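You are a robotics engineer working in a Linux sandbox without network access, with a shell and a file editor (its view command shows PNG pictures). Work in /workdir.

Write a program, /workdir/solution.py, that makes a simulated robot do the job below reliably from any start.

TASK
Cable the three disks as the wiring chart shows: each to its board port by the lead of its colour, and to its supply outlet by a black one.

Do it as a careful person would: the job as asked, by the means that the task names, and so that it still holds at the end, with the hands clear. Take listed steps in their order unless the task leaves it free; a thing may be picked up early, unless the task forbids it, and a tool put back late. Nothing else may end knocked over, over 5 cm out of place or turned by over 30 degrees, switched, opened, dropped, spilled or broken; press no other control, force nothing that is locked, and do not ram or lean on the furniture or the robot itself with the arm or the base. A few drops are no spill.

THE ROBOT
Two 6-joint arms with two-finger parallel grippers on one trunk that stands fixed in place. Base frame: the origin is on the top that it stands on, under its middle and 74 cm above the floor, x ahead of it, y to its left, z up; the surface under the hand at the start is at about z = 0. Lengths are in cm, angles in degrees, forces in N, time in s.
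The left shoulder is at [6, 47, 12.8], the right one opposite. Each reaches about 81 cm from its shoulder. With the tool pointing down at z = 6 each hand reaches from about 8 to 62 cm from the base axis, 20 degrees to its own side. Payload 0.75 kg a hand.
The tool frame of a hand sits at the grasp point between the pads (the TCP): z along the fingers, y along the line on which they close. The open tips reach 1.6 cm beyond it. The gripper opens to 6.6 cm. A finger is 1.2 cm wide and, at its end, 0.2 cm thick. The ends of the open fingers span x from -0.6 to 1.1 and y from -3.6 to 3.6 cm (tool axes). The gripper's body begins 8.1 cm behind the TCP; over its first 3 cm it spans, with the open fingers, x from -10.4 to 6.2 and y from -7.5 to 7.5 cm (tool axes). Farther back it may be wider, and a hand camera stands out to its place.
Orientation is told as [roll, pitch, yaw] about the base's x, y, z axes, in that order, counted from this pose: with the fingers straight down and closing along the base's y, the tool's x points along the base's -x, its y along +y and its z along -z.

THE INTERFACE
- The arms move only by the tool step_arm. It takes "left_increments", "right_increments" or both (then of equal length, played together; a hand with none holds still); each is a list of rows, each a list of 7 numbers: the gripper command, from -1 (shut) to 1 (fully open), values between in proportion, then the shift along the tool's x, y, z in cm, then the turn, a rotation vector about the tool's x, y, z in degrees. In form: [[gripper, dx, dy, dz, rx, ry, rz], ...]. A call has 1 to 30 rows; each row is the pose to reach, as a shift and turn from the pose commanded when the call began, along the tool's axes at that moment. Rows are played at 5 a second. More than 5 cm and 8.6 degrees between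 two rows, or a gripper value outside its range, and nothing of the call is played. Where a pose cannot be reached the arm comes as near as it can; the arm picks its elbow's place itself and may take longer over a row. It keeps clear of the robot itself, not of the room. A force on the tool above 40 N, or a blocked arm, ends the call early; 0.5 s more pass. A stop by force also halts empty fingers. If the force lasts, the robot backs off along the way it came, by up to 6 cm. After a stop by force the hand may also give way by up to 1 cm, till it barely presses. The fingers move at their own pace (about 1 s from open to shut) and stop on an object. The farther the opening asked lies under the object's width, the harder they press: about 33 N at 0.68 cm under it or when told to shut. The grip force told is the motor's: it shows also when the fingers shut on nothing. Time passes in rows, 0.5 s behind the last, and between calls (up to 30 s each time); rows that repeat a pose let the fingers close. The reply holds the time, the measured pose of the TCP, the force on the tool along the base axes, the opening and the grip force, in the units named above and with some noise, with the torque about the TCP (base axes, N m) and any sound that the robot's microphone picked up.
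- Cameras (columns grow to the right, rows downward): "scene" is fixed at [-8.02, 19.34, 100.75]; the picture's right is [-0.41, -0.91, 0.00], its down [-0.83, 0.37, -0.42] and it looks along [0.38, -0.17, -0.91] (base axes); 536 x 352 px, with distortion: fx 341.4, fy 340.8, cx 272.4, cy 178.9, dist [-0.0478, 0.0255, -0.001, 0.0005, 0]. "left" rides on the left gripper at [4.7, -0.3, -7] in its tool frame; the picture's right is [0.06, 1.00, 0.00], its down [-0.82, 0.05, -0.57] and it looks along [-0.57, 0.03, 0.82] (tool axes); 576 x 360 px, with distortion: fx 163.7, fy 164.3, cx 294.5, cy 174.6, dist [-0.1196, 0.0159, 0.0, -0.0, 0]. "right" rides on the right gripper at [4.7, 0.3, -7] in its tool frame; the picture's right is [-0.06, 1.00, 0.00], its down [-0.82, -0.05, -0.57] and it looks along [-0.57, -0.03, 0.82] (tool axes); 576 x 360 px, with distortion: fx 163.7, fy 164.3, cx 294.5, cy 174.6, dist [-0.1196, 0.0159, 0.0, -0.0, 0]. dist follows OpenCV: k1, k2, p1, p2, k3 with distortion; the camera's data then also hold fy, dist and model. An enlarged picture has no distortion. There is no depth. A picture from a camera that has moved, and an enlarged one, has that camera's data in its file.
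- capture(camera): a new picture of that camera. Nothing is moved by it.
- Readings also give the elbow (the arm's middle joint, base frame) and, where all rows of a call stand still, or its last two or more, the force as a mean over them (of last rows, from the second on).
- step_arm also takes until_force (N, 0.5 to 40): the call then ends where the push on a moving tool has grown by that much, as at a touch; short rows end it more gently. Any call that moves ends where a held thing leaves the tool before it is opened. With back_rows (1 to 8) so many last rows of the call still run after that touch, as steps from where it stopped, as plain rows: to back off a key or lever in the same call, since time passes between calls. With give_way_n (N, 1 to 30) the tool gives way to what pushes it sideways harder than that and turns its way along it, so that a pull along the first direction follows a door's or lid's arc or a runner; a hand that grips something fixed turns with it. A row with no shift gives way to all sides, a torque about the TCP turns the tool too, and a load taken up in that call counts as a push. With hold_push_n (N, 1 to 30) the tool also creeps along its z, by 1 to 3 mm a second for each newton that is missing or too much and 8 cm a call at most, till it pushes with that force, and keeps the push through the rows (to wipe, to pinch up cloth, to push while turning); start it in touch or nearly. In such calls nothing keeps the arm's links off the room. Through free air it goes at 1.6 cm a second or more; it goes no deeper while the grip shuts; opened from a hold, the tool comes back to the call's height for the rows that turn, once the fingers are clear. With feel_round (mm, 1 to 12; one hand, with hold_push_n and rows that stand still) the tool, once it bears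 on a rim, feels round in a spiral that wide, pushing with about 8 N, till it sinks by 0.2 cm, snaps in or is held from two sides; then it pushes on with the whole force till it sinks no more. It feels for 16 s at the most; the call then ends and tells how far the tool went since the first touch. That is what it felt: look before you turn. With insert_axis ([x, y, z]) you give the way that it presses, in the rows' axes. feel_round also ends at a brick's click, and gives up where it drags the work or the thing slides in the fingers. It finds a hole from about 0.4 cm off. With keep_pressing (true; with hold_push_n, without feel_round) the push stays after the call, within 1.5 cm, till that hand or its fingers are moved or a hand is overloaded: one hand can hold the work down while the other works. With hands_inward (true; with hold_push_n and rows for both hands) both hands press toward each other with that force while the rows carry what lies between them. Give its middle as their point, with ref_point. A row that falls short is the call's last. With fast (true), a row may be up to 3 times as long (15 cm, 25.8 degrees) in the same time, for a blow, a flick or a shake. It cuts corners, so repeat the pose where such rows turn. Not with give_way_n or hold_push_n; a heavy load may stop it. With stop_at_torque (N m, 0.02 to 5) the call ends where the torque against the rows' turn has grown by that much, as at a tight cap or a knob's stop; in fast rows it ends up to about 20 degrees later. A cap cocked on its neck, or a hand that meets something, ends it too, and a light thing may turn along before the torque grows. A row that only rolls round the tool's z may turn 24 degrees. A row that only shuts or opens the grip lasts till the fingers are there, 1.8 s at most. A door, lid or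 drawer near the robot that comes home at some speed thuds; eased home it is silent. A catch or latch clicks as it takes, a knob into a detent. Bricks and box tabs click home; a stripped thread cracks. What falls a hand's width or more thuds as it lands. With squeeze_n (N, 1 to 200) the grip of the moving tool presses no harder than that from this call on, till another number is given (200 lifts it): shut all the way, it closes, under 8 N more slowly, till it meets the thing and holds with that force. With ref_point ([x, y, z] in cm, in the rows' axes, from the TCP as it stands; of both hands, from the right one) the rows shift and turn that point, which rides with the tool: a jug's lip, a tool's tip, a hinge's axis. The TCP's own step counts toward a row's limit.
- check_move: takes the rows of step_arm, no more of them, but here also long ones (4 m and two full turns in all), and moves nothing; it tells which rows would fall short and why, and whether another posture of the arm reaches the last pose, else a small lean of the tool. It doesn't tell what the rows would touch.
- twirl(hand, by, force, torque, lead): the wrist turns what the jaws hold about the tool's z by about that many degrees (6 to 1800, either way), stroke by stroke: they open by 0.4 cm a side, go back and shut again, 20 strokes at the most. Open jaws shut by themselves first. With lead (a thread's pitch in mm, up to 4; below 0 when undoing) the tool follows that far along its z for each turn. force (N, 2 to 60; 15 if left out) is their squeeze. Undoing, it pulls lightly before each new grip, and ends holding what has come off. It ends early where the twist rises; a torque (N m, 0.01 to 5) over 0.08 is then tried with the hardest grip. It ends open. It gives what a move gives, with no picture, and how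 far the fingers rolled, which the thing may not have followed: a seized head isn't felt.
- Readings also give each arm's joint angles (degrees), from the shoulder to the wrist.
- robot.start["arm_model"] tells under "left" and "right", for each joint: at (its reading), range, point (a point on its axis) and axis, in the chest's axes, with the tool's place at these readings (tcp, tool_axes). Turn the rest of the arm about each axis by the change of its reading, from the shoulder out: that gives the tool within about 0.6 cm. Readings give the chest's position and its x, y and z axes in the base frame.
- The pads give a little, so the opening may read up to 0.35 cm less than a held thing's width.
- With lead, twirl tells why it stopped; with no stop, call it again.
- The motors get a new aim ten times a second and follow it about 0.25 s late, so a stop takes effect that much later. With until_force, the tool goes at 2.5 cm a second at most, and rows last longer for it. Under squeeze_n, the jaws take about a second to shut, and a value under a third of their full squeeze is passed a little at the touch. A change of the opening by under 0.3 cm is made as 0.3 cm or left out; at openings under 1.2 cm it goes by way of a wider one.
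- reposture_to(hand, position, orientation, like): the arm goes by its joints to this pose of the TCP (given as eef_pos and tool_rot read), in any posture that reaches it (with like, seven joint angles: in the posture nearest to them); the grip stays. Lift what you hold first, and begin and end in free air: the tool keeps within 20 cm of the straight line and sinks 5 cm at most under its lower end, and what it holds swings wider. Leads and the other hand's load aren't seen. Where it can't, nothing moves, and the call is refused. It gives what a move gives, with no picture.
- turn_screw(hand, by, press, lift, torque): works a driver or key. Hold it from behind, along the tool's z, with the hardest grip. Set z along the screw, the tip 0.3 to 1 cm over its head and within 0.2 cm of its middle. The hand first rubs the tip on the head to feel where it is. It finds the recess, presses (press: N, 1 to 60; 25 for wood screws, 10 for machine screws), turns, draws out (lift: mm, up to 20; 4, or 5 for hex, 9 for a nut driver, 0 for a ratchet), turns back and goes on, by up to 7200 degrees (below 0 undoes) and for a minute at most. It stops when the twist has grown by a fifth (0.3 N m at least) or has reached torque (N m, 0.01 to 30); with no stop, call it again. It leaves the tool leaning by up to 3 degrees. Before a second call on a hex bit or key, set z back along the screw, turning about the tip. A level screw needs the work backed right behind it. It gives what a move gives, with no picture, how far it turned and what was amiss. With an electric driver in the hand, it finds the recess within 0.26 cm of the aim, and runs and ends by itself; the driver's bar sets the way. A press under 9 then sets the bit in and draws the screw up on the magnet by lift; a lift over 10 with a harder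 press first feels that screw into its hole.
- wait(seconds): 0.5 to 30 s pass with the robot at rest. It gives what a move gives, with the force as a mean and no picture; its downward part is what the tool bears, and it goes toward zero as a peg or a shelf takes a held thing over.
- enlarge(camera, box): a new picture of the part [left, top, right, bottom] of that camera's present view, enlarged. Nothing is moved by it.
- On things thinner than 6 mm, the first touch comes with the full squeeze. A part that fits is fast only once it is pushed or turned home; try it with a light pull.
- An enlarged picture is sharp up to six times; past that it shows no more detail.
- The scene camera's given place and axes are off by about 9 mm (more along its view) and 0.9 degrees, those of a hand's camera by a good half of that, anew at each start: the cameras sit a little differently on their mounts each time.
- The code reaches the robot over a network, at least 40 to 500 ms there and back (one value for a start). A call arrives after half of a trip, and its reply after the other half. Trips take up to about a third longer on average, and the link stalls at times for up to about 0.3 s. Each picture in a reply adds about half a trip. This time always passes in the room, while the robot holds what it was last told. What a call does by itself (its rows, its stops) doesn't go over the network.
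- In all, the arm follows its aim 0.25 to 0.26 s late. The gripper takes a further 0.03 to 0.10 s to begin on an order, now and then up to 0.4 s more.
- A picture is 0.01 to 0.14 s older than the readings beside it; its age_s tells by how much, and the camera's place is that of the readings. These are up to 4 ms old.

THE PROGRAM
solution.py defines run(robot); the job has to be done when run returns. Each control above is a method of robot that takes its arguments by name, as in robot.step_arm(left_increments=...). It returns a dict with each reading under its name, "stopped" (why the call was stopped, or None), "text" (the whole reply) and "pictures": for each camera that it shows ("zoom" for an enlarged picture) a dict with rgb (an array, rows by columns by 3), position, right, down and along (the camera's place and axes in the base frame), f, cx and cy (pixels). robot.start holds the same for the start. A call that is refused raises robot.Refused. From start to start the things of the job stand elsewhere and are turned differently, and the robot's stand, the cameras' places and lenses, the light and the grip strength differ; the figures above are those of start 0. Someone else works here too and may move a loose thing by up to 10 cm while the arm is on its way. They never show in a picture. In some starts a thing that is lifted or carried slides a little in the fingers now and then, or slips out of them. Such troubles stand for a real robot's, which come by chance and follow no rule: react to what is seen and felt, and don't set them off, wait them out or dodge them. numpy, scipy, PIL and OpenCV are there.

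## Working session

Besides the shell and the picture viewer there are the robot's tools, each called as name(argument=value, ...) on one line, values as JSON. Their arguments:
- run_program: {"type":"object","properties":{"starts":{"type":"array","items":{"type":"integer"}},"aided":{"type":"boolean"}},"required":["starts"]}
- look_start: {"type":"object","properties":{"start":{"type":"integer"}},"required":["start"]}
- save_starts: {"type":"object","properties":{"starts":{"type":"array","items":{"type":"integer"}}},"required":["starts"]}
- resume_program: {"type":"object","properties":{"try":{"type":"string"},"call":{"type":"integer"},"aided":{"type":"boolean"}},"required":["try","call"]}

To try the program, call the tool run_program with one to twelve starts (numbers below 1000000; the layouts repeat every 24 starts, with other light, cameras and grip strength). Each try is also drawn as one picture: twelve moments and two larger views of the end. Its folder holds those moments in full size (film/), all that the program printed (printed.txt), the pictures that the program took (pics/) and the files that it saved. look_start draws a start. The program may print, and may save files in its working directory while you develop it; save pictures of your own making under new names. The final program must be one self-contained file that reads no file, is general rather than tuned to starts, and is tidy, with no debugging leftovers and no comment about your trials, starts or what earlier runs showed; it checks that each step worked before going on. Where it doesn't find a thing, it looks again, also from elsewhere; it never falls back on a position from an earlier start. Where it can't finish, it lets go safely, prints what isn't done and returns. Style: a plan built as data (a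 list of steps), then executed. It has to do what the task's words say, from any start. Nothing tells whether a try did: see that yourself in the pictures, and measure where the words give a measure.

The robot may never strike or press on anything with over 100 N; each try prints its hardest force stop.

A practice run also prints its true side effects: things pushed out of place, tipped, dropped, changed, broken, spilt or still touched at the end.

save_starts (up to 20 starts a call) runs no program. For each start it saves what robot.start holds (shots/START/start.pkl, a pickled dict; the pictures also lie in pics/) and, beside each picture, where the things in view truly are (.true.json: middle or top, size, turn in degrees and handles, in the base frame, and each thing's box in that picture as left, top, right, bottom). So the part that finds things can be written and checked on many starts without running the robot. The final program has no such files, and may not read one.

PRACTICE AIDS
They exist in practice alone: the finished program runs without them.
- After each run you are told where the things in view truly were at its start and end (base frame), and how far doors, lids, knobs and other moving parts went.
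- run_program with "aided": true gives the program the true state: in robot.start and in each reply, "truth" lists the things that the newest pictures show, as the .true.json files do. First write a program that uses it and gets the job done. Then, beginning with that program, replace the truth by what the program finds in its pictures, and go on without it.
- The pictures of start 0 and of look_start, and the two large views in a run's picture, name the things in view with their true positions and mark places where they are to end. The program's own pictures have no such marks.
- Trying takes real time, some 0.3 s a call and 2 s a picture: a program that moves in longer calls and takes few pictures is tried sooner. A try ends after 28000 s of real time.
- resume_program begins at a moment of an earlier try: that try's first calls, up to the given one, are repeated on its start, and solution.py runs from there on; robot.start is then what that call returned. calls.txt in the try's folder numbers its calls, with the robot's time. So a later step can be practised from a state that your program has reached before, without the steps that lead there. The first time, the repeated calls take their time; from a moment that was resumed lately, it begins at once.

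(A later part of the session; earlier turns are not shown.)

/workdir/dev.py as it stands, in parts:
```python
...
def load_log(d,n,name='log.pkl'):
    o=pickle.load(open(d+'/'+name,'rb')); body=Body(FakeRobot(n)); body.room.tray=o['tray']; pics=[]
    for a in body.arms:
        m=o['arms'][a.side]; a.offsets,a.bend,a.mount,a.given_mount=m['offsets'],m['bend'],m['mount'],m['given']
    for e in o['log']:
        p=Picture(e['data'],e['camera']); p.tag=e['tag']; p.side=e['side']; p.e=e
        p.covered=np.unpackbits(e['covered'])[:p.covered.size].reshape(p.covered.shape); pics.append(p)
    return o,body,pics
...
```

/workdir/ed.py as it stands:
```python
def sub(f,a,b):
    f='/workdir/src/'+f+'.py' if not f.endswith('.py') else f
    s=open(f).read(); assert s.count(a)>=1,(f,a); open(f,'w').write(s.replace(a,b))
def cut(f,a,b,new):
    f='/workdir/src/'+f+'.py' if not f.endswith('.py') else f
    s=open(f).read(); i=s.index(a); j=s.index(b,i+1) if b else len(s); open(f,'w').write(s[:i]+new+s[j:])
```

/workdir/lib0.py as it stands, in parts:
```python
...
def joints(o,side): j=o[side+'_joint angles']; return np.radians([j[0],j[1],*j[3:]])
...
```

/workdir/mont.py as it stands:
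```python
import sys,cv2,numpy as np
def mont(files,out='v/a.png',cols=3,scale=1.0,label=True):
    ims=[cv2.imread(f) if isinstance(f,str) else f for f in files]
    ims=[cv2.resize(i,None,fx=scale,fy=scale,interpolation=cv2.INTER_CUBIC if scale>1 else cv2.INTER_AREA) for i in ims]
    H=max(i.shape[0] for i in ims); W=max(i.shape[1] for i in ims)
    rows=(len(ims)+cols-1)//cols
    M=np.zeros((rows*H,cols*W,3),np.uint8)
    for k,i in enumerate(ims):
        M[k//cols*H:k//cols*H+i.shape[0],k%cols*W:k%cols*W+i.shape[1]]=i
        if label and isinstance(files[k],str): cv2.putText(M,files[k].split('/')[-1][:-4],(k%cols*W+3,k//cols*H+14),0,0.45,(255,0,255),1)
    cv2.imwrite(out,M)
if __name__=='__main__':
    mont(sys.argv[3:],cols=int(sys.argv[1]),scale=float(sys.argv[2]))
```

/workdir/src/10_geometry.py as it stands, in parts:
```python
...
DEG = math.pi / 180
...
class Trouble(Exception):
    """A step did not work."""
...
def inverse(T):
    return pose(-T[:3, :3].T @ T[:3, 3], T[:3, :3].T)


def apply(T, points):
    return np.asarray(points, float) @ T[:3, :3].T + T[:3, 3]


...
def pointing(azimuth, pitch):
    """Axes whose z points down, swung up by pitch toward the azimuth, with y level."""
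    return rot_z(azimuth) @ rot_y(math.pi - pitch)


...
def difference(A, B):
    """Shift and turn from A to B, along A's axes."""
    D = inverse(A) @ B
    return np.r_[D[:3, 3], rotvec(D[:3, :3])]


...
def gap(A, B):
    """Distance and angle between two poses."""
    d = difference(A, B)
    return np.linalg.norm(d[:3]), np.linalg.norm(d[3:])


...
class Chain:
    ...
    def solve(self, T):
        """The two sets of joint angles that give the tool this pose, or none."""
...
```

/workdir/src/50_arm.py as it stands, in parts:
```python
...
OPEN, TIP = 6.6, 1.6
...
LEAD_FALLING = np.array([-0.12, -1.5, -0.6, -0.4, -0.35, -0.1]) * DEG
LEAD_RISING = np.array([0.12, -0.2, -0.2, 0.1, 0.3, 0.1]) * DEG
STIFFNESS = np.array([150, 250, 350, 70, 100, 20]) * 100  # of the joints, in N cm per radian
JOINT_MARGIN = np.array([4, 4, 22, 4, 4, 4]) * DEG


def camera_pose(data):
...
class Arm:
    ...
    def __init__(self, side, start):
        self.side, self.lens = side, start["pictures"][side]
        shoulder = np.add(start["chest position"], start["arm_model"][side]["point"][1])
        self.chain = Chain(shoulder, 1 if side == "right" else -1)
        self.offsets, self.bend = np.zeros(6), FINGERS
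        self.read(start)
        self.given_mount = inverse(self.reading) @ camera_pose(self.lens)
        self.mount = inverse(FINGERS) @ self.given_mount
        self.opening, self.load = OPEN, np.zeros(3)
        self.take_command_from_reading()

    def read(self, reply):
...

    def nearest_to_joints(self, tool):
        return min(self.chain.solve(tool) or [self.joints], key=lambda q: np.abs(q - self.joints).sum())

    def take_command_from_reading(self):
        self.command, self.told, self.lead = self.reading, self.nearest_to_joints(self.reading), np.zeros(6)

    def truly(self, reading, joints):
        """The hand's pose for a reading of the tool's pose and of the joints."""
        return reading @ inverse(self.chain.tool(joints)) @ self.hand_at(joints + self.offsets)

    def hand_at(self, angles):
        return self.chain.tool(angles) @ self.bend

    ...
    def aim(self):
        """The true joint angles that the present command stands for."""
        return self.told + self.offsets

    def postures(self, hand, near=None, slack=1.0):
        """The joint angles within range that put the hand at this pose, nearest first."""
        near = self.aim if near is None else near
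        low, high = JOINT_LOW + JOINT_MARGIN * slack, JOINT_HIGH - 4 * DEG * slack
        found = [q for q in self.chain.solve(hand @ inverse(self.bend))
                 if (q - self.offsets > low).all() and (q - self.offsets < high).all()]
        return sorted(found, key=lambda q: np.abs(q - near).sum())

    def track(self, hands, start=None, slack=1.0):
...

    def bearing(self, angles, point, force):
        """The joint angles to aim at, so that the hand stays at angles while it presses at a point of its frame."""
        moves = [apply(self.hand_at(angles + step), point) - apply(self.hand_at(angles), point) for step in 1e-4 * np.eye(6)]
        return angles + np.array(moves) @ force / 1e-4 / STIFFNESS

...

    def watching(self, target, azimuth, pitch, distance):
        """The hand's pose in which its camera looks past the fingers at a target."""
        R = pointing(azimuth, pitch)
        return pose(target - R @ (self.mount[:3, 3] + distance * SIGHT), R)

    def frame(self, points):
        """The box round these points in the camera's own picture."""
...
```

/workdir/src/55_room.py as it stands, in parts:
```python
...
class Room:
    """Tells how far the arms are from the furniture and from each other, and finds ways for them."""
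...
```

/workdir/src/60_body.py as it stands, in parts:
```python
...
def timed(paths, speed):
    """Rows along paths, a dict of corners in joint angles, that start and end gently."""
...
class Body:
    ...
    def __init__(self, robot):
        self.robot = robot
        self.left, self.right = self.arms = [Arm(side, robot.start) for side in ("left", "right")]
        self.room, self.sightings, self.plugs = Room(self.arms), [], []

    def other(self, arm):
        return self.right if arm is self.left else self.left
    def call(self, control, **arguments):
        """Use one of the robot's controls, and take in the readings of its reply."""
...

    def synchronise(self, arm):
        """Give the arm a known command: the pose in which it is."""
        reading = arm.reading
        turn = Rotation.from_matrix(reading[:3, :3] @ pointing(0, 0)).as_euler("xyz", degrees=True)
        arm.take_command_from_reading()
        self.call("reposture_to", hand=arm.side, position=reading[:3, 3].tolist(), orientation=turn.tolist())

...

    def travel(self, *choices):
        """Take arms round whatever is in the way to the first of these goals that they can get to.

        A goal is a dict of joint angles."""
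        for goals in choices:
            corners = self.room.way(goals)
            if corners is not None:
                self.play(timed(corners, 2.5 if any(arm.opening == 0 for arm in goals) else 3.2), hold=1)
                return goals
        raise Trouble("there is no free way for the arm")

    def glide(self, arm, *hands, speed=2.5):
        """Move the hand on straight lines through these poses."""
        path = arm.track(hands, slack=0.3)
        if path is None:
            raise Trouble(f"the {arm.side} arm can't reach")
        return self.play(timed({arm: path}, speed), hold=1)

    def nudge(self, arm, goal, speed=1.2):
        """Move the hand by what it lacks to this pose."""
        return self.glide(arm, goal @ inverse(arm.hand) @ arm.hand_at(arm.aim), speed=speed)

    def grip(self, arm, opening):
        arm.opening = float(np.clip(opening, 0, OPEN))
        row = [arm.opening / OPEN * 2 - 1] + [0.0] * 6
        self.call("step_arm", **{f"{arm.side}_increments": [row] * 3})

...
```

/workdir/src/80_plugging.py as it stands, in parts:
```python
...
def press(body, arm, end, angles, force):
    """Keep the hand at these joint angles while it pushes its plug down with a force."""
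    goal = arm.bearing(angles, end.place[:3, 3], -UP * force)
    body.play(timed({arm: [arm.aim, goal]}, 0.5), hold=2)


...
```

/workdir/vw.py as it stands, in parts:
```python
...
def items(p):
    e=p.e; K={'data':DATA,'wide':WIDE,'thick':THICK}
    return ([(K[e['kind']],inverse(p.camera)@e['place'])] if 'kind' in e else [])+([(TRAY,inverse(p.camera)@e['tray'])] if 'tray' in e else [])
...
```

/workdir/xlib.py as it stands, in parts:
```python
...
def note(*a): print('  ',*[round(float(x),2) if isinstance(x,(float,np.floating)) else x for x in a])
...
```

```bash
cd /workdir && grep -v "close in" runs/024_start9/printed.txt | sed -n 2,62p | cut -c1-170
```

```text
   [('redd', 0.81, [12.0, 19.0]), ('redd', 0.8, [16.0, 20.0]), ('yeld', 0.83, [28.0, 21.0]), ('yeld', 0.83, [23.0, 22.0]), ('blud', 0.75, [39.0, 23.0]), ('blud', 0.77, [4
   PICK left the data socket of disk 2 7
   at grasp [-0.14 -0.06 -0.09  0.01  0.16  0.03]
   hold 1.48 0.99 [ 0.   -0.35  0.05  0.8  -1.38  0.1 ]
   TAKE right board port 2 10
   meeting [ 12.51 -12.    11.  ] -90.0 [ 80.88  11.94  84.81 153.32  20.7   26.65]
   hanging 0.53 [ 0.93 -0.23 -1.84] [ 0.15  0.1  -0.98] -11.66
   at grasp [0.06 0.04 0.01 0.22 0.13 0.24]
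   hold 1.48 0.97 [ 0.13 -0.08 -0.13  0.26  0.87  0.11]
   PLUG_IN left the data socket of disk 2 16
   hold 1.48 0.96 [-0.01  0.    0.02  0.07  1.63 -0.05]
   socket 0.89 [-0.01  0.05 -0.16 -0.19 -0.08 -0.21]
   err [ 0.05 -0.01 -1.17  0.02  0.11  0.11]
   push 4 [ 0.17  0.01 -0.72  0.07 -0.52 -0.06] [ 1.8 -4.6 10.9]
   push 10 [ 0.16  0.01 -0.71  0.07 -0.52 -0.06] [ 0.8 -6.9 18.2]
   push 20 [ 0.15 -0.02 -0.69  0.33 -0.63  0.24] [ 0.2 -6.4 29.2]
   push 31 [ 0.07  0.01 -0.66  0.45 -0.63  0.19] [-2.8 11.1 32.6]
   push 2 [ 0.1   0.04 -0.69  0.38 -0.42  0.02] [-0.3  0.3  2.4]
   stands out 0.85 0.86 [ 0.01  0.05 -0.63  0.59 -1.02  0.05]
   pull 2 [ 0.13  0.1  -0.81 -0.1  -0.32  0.32] [-0.3  5.5 -2.4]
   pull 10 [-0.1   0.06 -1.37 -0.15 -1.21  0.15] [-1.1  1.  -5.1]
   hold 1.48 0.92 [-0.06  0.02  0.02 -0.48 -3.52 -0.25]
   socket 0.9 [ 0.    0.06 -0.17 -0.2  -0.12 -0.21]
   err [ 0.   -0.1  -1.11 -0.13  0.1   0.34]
   err [-0.08 -0.   -1.55  0.33 -0.19 -0.03]
   push 4 [ 0.03 -0.   -0.64  0.72  0.17 -0.35] [-1.2  2.1  3.9]
   push 10 [ 0.03 -0.01 -0.63  0.78  0.17 -0.28] [-0.4  1.9  9.4]
   push 20 [ 0.03 -0.04 -0.59  0.59 -0.34  0.08] [  3.1 -12.2  26.4]
   push 31 [-0.03 -0.05 -0.57  0.79 -0.35  0.1 ] [  3.5 -12.8  34.9]
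   push 2 [-0.05 -0.04 -0.62  0.99 -0.05  0.02] [-2.9  5.1 -4. ]
   stands out 1.0 0.87 [-0.   -0.   -0.68  0.1   0.53 -0.  ]
   pull 2 [-0.21  0.19 -1.08  0.45 -0.53 -0.44] [-1.2  4.2 -4.9]
   hold 1.48 0.99 [ 0.08  0.03 -0.04 -0.81  1.78 -0.1 ]
   socket 0.87 [ 0.    0.04 -0.17 -0.14 -0.21 -0.11]
   err [ 0.09 -0.25 -1.27 -0.21  0.04  0.56]
   err [ 0.03 -0.1  -1.07 -0.16 -0.08  0.02]
   err [ 0.03  0.02 -0.96 -0.1  -0.08 -0.02]
   push 4 [ 0.06  0.11 -0.65  0.29 -0.12  0.09] [  1.5 -13.4  10.6]
   push 10 [ 0.06  0.1  -0.65  0.23 -0.01  0.22] [-1.7  0.6  9.6]
   push 20 [ 0.06  0.09 -0.64  0.54 -0.03 -0.01] [  1.3 -10.5  25. ]
   push 31 [ 0.03  0.06 -0.6   0.68 -0.14  0.23] [ 2.7 -7.4 33.4]
   push 2 [-0.05  0.18 -0.78  0.92 -0.14 -0.06] [-1.6  1.7 -3.2]
   stands out 0.94 0.84 [-0.    0.11 -0.83  2.18  0.27  0.08]
   pull 2 [-0.1   0.34 -1.08  0.33 -0.21 -0.41] [-1.2  4.2 -6. ]
the yellow lead from the data socket of disk 2 to board port 2: the plug doesn't go into the data socket of disk 2
   hold 1.48 1.0 [ 0.05  0.01 -0.03 -0.27  2.1  -0.06]
   hold 1.48 0.97 [-0.    0.    0.01 -0.07  1.05  0.23]
   PLUG_IN left the data socket of disk 2 27
   hold 1.48 0.99 [-0.01 -0.   -0.    0.01 -1.74 -0.11]
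   socket 0.91 [ 0.01  0.05 -0.15 -0.22 -0.11 -0.21]
   err [ 0.15  0.12 -1.66  0.37  0.17 -0.02]
   err [-0.06 -0.05 -1.6   0.44  0.17  0.06]
   push 4 [-0.2  -0.   -0.55 -0.   -0.06  0.27] [-3.7  0.  10.5]
   push 10 [-0.19  0.01 -0.38  0.19  0.03  0.19] [-2.3  3.6 14. ]
   push 20 [-0.16 -0.01 -0.02  0.31  0.21 -0.08] [-0.6 -3.6 24.4]
the arm stopped: stopped in row 8 (left hand): the force on the tool passed its limit at 40 N (the readings are from after the stop); the commanded pose is now the measur
   push 31 [-0.17  0.   -0.03  0.12 -0.19  0.19] [ 0.1 -0.5  1.2]
   push 2 [-0.17  0.   -0.03  0.12 -0.19  0.19] [-1.8  1.7  1. ]
   stands out 1.0 0.83 [-0.01  0.   -0.06  0.06  1.52  0.01]
   PLUG_IN right board port 2 30
the yellow lead from the data socket of disk 2 to board port 2: the right arm can't reach
```

```bash
cd /workdir && cat > t11.py <<'E'
from dev import *
o,body,pics=load_log('runs/024_start9',9)
tray=body.room.tray
for i in list(range(14,18))+list(range(27,33)):
    e=pics[i].e
    print(i,e['side'][0],e['tag'],e['joints']/DEG,(inverse(tray)@e['hand'])[:3,3],(inverse(tray)@e['hand'])[:3,2],(inverse(tray)@e['hand'])[:3,1])
E
python3 t11.py; awk '$2>255' runs/024_start9/calls.txt | head -60 | tr '\n' ';'; python3 - <<'E'
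import pickle
s=pickle.load(open('/workdir/shots/0/start.pkl','rb')); print(s.keys()); print(s['arm_model']['right']); print(s['text'][:1500])
E
```

```text
14 r take [  80.6  -21.1  153.7 -159.7    7.8  151.3] [-18.08 -11.63  11.05] [ 0.29  0.77 -0.57] [-0.95  0.3  -0.09]
15 r take [  79.7  -15.5  150.9 -171.5    9.6  163. ] [-17.38  -9.93  10.22] [ 0.28  0.76 -0.58] [-0.95  0.29 -0.08]
16 l plug_in [ 72.2  31.4  68.7 -51.4  73.2  89.9] [ 7.96  1.52 16.64] [ 0.75 -0.01 -0.66] [ 0.01  1.   -0.  ]
17 l plug_in [ 72.2  31.4  68.7 -51.4  73.2  89.9] [ 7.96  1.52 16.64] [ 0.75 -0.01 -0.66] [ 0.01  1.   -0.  ]
27 l plug_in [ 72.9  29.8  72.5 -54.3  70.9  93.5] [ 7.66  1.72 16.69] [ 0.77 -0.03 -0.63] [ 0.02  1.   -0.03]
28 l plug_in [ 72.9  29.8  72.5 -54.3  70.9  93.5] [ 7.66  1.72 16.69] [ 0.77 -0.03 -0.63] [ 0.02  1.   -0.03]
29 l plug_in [ 72.1  31.   73.9 -53.1  69.   94.2] [ 7.97  1.85 14.52] [ 0.75 -0.03 -0.66] [ 0.02  1.   -0.02]
30 r plug_in [  67.3    9.3  103.  -135.9    1.2  108.3] [ 0.49  5.83 22.97] [ 0.49  0.8  -0.36] [-0.86  0.36 -0.37]
31 r plug_in [  67.3    9.3  103.  -135.9    1.2  108.3] [ 0.49  5.83 22.97] [ 0.49  0.8  -0.36] [-0.86  0.36 -0.37]
32 r plug_in [  67.3    9.3  103.3 -128.1    1.5  100.4] [ 0.52  5.73 22.79] [ 0.49  0.79 -0.36] [-0.85  0.36 -0.38]
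123 256.2 s wait;124 256.3 s enlarge;125 256.8 s enlarge;126 258.8 s step_arm;127 260.4 s step_arm;128 260.5 s enlarge;129 261.0 s enlarge;130 262.4 s step_arm;131 263.4 s step_arm;132 265.7 s step_arm;133 267.3 s step_arm;134 269.5 s step_arm;135 271.7 s step_arm;136 272.9 s step_arm;137 273.0 s enlarge;138 274.6 s step_arm;139 276.6 s step_arm;140 281.5 s step_arm;141 285.5 s step_arm;142 287.3 s step_arm;143 288.9 s wait;144 289.0 s enlarge;145 290.9 s step_arm;146 293.1 s step_arm;147 294.7 s step_arm;148 295.6 s step_arm;149 297.2 s wait;150 297.3 s enlarge;151 299.2 s step_arm;152 301.4 s step_arm;153 303.0 s step_arm;154 304.2 s step_arm;155 305.8 s wait;156 305.9 s enlarge;157 307.7 s step_arm;158 309.9 s step_arm;159 311.6 s step_arm;160 312.6 s step_arm;161 314.2 s wait;162 314.4 s enlarge;163 316.1 s step_arm;164 318.4 s step_arm;165 320.0 s step_arm;166 320.9 s step_arm;167 322.5 s wait;168 322.6 s enlarge;169 324.4 s step_arm;170 326.6 s step_arm;171 328.2 s step_arm;172 329.1 s step_arm;173 330.7 s wait;174 330.8 s enlarge;175 332.2 s step_arm;176 333.0 s step_arm;177 334.7 s wait;178 334.8 s enlarge;179 336.1 s step_arm;180 337.6 s step_arm;181 338.7 s step_arm;182 339.8 s step_arm;dict_keys(['stopped', 'text', 't', 'left_eef_pos', 'left_tool_rot', 'left_contact_force', 'left_torque', 'left_gripper_width', 'left_grasp_force', 'left_joint angles', 'left_elbow', 'right_eef_pos', 'right_tool_rot', 'right_contact_force', 'right_torque', 'right_gripper_width', 'right_grasp_force', 'right_joint angles', 'right_elbow', 'chest position', 'chest axes', 'pictures', 'arm_model'])
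{'at': [51.36, 14.46, 0.0, 69.67, 0.17, 96.74, 51.25], 'range': [[-175.0, 175.0], [-104.0, 70.0], [0.0, 0.0], [2.0, 178.0], [-175.0, 175.0], [-105.0, 126.0], [-175.0, 175.0]], 'point': [[6.0, -47.0, -4.8], [6.0, -47.0, 0.0], [6.0, -47.0, 0.0], [14.28, -36.64, 27.57], [26.7, -21.1, 29.61], [32.91, -13.33, 30.63], [32.79, -13.44, 20.16]], 'axis': [[0.0, 0.0, 1.0], [-0.7811, 0.6244, 0.0], [0.0, 0.0, 0.0], [-0.7811, 0.6244, 0.0], [0.6211, 0.777, 0.1022], [-0.7813, 0.6242, 0.003], [-0.0119, -0.0101, -0.9999]], 'slides': [False, False, False, False, False, False, False], 'tcp': [32.68, -13.54, 10.66], 'tool_axes': [[-0.9999, -0.0014, 0.0111], [-0.0015, 0.9999, -0.0101], [-0.0111, -0.0101, -0.9999]]}
t: 0.0
left_eef_pos: [30.47, 18.22, 27.15]
left_tool_rot: [0.5, 0.4, -0.1]
left_contact_force: [-0.8, 0.8, 0.4]
left_torque: [0.05, 0.03, 0.0]
left_gripper_width: 6.6
left_grasp_force: 0.0
left_joint angles: [49.6, 4.7, 0.0, 75.9, 0.0, 100.0, 49.5]
left_elbow: [11.51, 40.63, 42.2]
right_eef_pos: [32.68, -13.57, 23.46]
right_tool_rot: [-0.6, 0.6, 0.1]
right_contact_force: [0.3, -0.4, -0.2]
right_torque: [0.0, 0.01, -0.02]
right_gripper_width: 6.6
right_grasp_force: 0.2
right_joint angles: [51.4, 14.5, 0.0, 69.7, 0.2, 96.7, 51.3]
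right_elbow: [14.3, -36.61, 40.41]
chest position: [-0.0, -0.01, 12.8]
chest axes: [[1.0, -0.0004, 0.0], [0.0004, 1.0, 0.0], [0.0, 0.0, 1.0]]
```

```bash
cd /workdir && cat sim.py; grep -l "short\|as near" runs/*/printed.txt | head; grep -h -m2 "short\|as near" runs/*/printed.txt | cut -c1-400 | head -8
```

```text
import dev
from dev import *
import traceback
G=dev.__dict__; G['note']=lambda *a:None; G['U6']=np.ones(6); rng=np.random.default_rng(1)
class Pic:
    e={}
    def __init__(s,c): s.camera=c
ROWS=[0]
def play(self,paths,hold=0):
    ROWS[0]+=len(next(iter(paths.values())))
    for arm,rows in paths.items():
        arm.told=arm.joints=rows[-1]-arm.offsets; arm.reading=arm.command=arm.chain.tool(arm.told)
        if arm.opening>0: arm.width=arm.opening
def grip(self,arm,opening,**o): arm.opening=opening; arm.width=opening or max(arm.width-2.72,0.2)
Body.play=play; Body.grip=grip; Body.wait=lambda s,t:None; Body.look=lambda s,arm,*a,**k:Pic(arm.hand@arm.mount); Body.synchronise=lambda s,a:None
G['check_hold']=lambda b,e:None
G['refit_plug']=lambda p,c,k,g,s,e:(g,0.9)
HID={}
def hanging(pics,colour,kind,guess,reach):
    end=[e for e in BODY.room.lead.ends if e.state=='hanging'][0]; holder=BODY.room.lead.other(end).arm; key=id(end.place)
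    if key not in HID: HID[key]=(end.place,inverse(holder.hand)@pose(rng.normal(0,1.5,3))@end.place@motion(np.r_[0,0,0,rng.normal(0,8,2)*DEG,rng.normal(0,20)*DEG]))
    return 0.7,holder.hand@HID[key][1]
G['hanging_plug']=hanging
G['sight_socket']=lambda body,arm,end,plug: body.room.tray@end.socket
G['press']=lambda body,arm,end,angles,force: body.play({arm:[angles]})
G['standing_out']=lambda *a:0.0
_way=Room.way
def way(self,goals):
    t=time.time(); r=_way(self,goals)
    if DBG and (r is None or time.time()-t>3):
        paths={a:np.linspace(a.aim,q,9) for a,q in goals.items()}
        print('   way',r is not None,round(time.time()-t,1),[(a.side,(a.aim/DEG).round(),(q/DEG).round()) for a,q in goals.items()]); print(self.margins(paths).round(1))
    return r
Room.way=way; DBG=len(sys.argv)>2 and sys.argv[2]=='d'
def layout(n):
    f='layouts.pkl'; D=pickle.load(open(f,'rb')) if glob.glob(f) else {}
    return D[n]
def simulate(n,order=ORDER,verbose=False):
    global BODY
    tray,chart,plugs=layout(n); body=BODY=Body(FakeRobot(n)); room=body.room; room.tray,room.chart=tray,chart
    body.plugs=[Sighting(s,c,{'data':DATA,'wide':WIDE,'thick':THICK}[k],T) for s,c,k,T in plugs]
    for arm in body.arms: play(body,{arm:REST[None]})
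    leads=leads_for(room,{1:('red',1,1),2:('yellow',2,2),3:('blue',3,3)}); t0=time.time(); ROWS[0]=0; out=[]
    for k in order:
        lead=room.lead=leads[k]; s=f'{lead.colour[:3]}{k[0]}:'
        try:
            for step in plan_lead(body,lead):
                s+=f' {step.action.__name__[:4]}-{step.arm.side[0]}{lead.ends.index(step.end)}'; t=time.time()
                step.action(body,lead,step.end,step.arm,*step.details)
                if time.time()-t>4: s+=f'[{time.time()-t:.0f}s]'
        except Trouble as e:
            s+=f' !!{e} @'+'/'.join(f.name for f in traceback.extract_tb(e.__traceback__)[1:])
            for arm in body.arms: arm.opening=OPEN; arm.load=np.zeros(3); play(body,{arm:REST[None]})
        out.append(s)
    print(n,tray[:2,3],f'{time.time()-t0:.0f}s rows',ROWS[0]); print('   '+'\n   '.join(s for s in out if verbose or '!!' in s or '[' in s))
if __name__=='__main__':
    for n in eval(sys.argv[1]): simulate(n,verbose=len(sys.argv)>2)
```

```bash
cd /workdir && cat ed.py && cp -r src src_024 && cat > e1.py <<'E'
from ed import *
# ---- arm
sub('50_arm','''JOINT_MARGIN = np.array([4, 4, 22, 4, 4, 4]) * DEG
''','''JOINT_MARGIN = np.array([4, 4, 22, 4, 4, 4]) * DEG
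STRAIGHT_WRIST = 10 * DEG  # with the wrist bent less than this, the tool's pose doesn't fix the joints
''')
cut('50_arm','    def nearest_to_joints(self, tool):','    def truly(','''    def take_command(self, tool, near):
        """Note that the arm is told to be at this pose of the tool, with its joints near these."""
        self.command, self.lead, self.strain = tool, np.zeros(6), np.zeros(6)
        self.told = min(self.chain.solve(tool) + [near + 5 * DEG], key=lambda q: np.abs(q - near).sum())

''')
sub('50_arm','        self.take_command_from_reading()\n','        self.take_command(self.reading, self.joints)\n')
sub('50_arm','''        found = [q for q in self.chain.solve(hand @ inverse(self.bend))
                 if (q - self.offsets > low).all() and (q - self.offsets < high).all()]
''','''        found = [q for q in self.chain.solve(hand @ inverse(self.bend))
                 if (q - self.offsets > low).all() and (q - self.offsets < high).all()
                 and abs(q[4] - self.offsets[4]) > STRAIGHT_WRIST + 5 * DEG * slack]
''')
cut('50_arm','    def bearing(','    def watching(','''    def strain_for(self, point, force):
        """By how much the joints' commands must lead them for the hand to press at a point of its frame."""
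        moves = [apply(self.hand_at(self.aim + step), point) - apply(self.hand_at(self.aim), point) for step in 1e-4 * np.eye(6)]
        return np.array(moves) @ force / 1e-4 / STIFFNESS

    def rows(self, path, strains):
        """Rows of step_arm for a path of true joint angles, and the state after the last of them."""
        told, lead, rows = self.told, self.lead, []
        for angles, strain in zip(path, strains):
            lead = np.clip(lead + 3 * (angles - self.offsets - told), LEAD_FALLING, LEAD_RISING)
            told = angles - self.offsets
            command = self.chain.tool(told + lead + strain)
            step = difference(self.command, command)
            rows.append([self.opening / OPEN * 2 - 1, *step[:3].tolist(), *(step[3:] / DEG).tolist()])
        return rows, (told, lead, strain, command)

''')
# ---- body
sub('60_body','''        self.room, self.sightings, self.plugs = Room(self.arms), [], []
''','''        self.room, self.sightings, self.plugs = Room(self.arms), [], []
        self.in_step = False  # whether the arms' commands are known exactly
''')
cut('60_body','    def synchronise(self, arm):','    def travel(','''    def check_move(self, reply):
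        """Raise Trouble if the robot has stopped or an arm isn't where it was told to be."""
        astray = [arm for arm in self.arms if gap(arm.reading, arm.chain.tool(arm.told))[0] > 3.5
                  or np.abs(arm.joints - arm.told).max() * min(1, abs(arm.told[4]) / STRAIGHT_WRIST / 3) > 12 * DEG]
        if reply["stopped"] or astray:
            note("ASTRAY", reply["text"][:300], [(arm.side, arm.joints / DEG, arm.told / DEG) for arm in self.arms])
            self.in_step = False
            for arm in self.arms:
                arm.take_command(arm.reading, arm.joints)
            raise Trouble(reply["stopped"] or f"the {astray[0].side} arm hasn't followed")

    def reposture(self, arm, angles):
        """Move an arm by its joints to these true joint angles."""
        told = angles - arm.offsets
        tool = arm.chain.tool(told)
        turn = Rotation.from_matrix(tool[:3, :3] @ pointing(0, 0)).as_euler("xyz", degrees=True)
        reply = self.call("reposture_to", hand=arm.side, position=tool[:3, 3].tolist(), orientation=turn.tolist(),
                          like=np.insert(told / DEG, 2, 0).tolist())
        arm.take_command(tool, told)
        self.check_move(reply)

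    def play(self, paths, hold=0, strains=None):
        """Play paths, a dict of rows of true joint angles, and hold the last row.

        strains tells for each row how the joints are to press. Where a wrist is nearly straight,
        the arms go by their joints."""
        paths = {arm: np.vstack([rows] + [rows[-1]] * hold) for arm, rows in paths.items()}
        straight = np.any([np.abs(np.r_[arm.aim[4], rows[:, 4]] - arm.offsets[4]) < STRAIGHT_WRIST
                           for arm, rows in paths.items()], axis=0)
        count = len(straight) - 1
        strains = np.zeros((count, 6)) if strains is None else np.vstack([strains] + [strains[-1]] * hold)
        for by_joints, run in itertools.groupby(range(count), lambda row: straight[row:row + 2].any()):
            run = list(run)
            for part in np.array_split(run, math.ceil(len(run) / (6 // len(paths) if by_joints else 30))):
                if by_joints:
                    for arm, rows in paths.items():
                        self.reposture(arm, rows[part[-1]])
                    continue
                parts = {arm: arm.rows(rows[part], strains[part]) for arm, rows in paths.items()}
                reply = self.call("step_arm", **{f"{arm.side}_increments": rows for arm, (rows, _) in parts.items()})
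                for arm, (_, state) in parts.items():
                    arm.told, arm.lead, arm.strain, arm.command = state
                self.check_move(reply)

''')
sub('60_body','''                self.play(timed(corners, 2.5 if any(arm.opening == 0 for arm in goals) else 3.2), hold=1)
                return goals
''','''                self.play(timed(corners, 2.5 if any(arm.opening == 0 for arm in goals) else 3.2), hold=1)
                if not self.in_step:
                    for arm in self.arms:
                        self.reposture(arm, arm.aim)
                    self.in_step = True
                return goals
''')
sub('60_body','        return self.play(timed({arm: path}, speed), hold=1)','        self.play(timed({arm: path}, speed), hold=1)')
sub('60_body','        return self.glide(arm, goal @','        self.glide(arm, goal @')
sub('60_body','        self.call("step_arm", **{f"{arm.side}_increments": [row] * 3})','        self.check_move(self.call("step_arm", **{f"{arm.side}_increments": [row] * 3}))')
E
python3 e1.py
```

```text
def sub(f,a,b):
    f='/workdir/src/'+f+'.py' if not f.endswith('.py') else f
    s=open(f).read(); assert s.count(a)>=1,(f,a); open(f,'w').write(s.replace(a,b))
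def cut(f,a,b,new):
    f='/workdir/src/'+f+'.py' if not f.endswith('.py') else f
    s=open(f).read(); i=s.index(a); j=s.index(b,i+1) if b else len(s); open(f,'w').write(s[:i]+new+s[j:])
```

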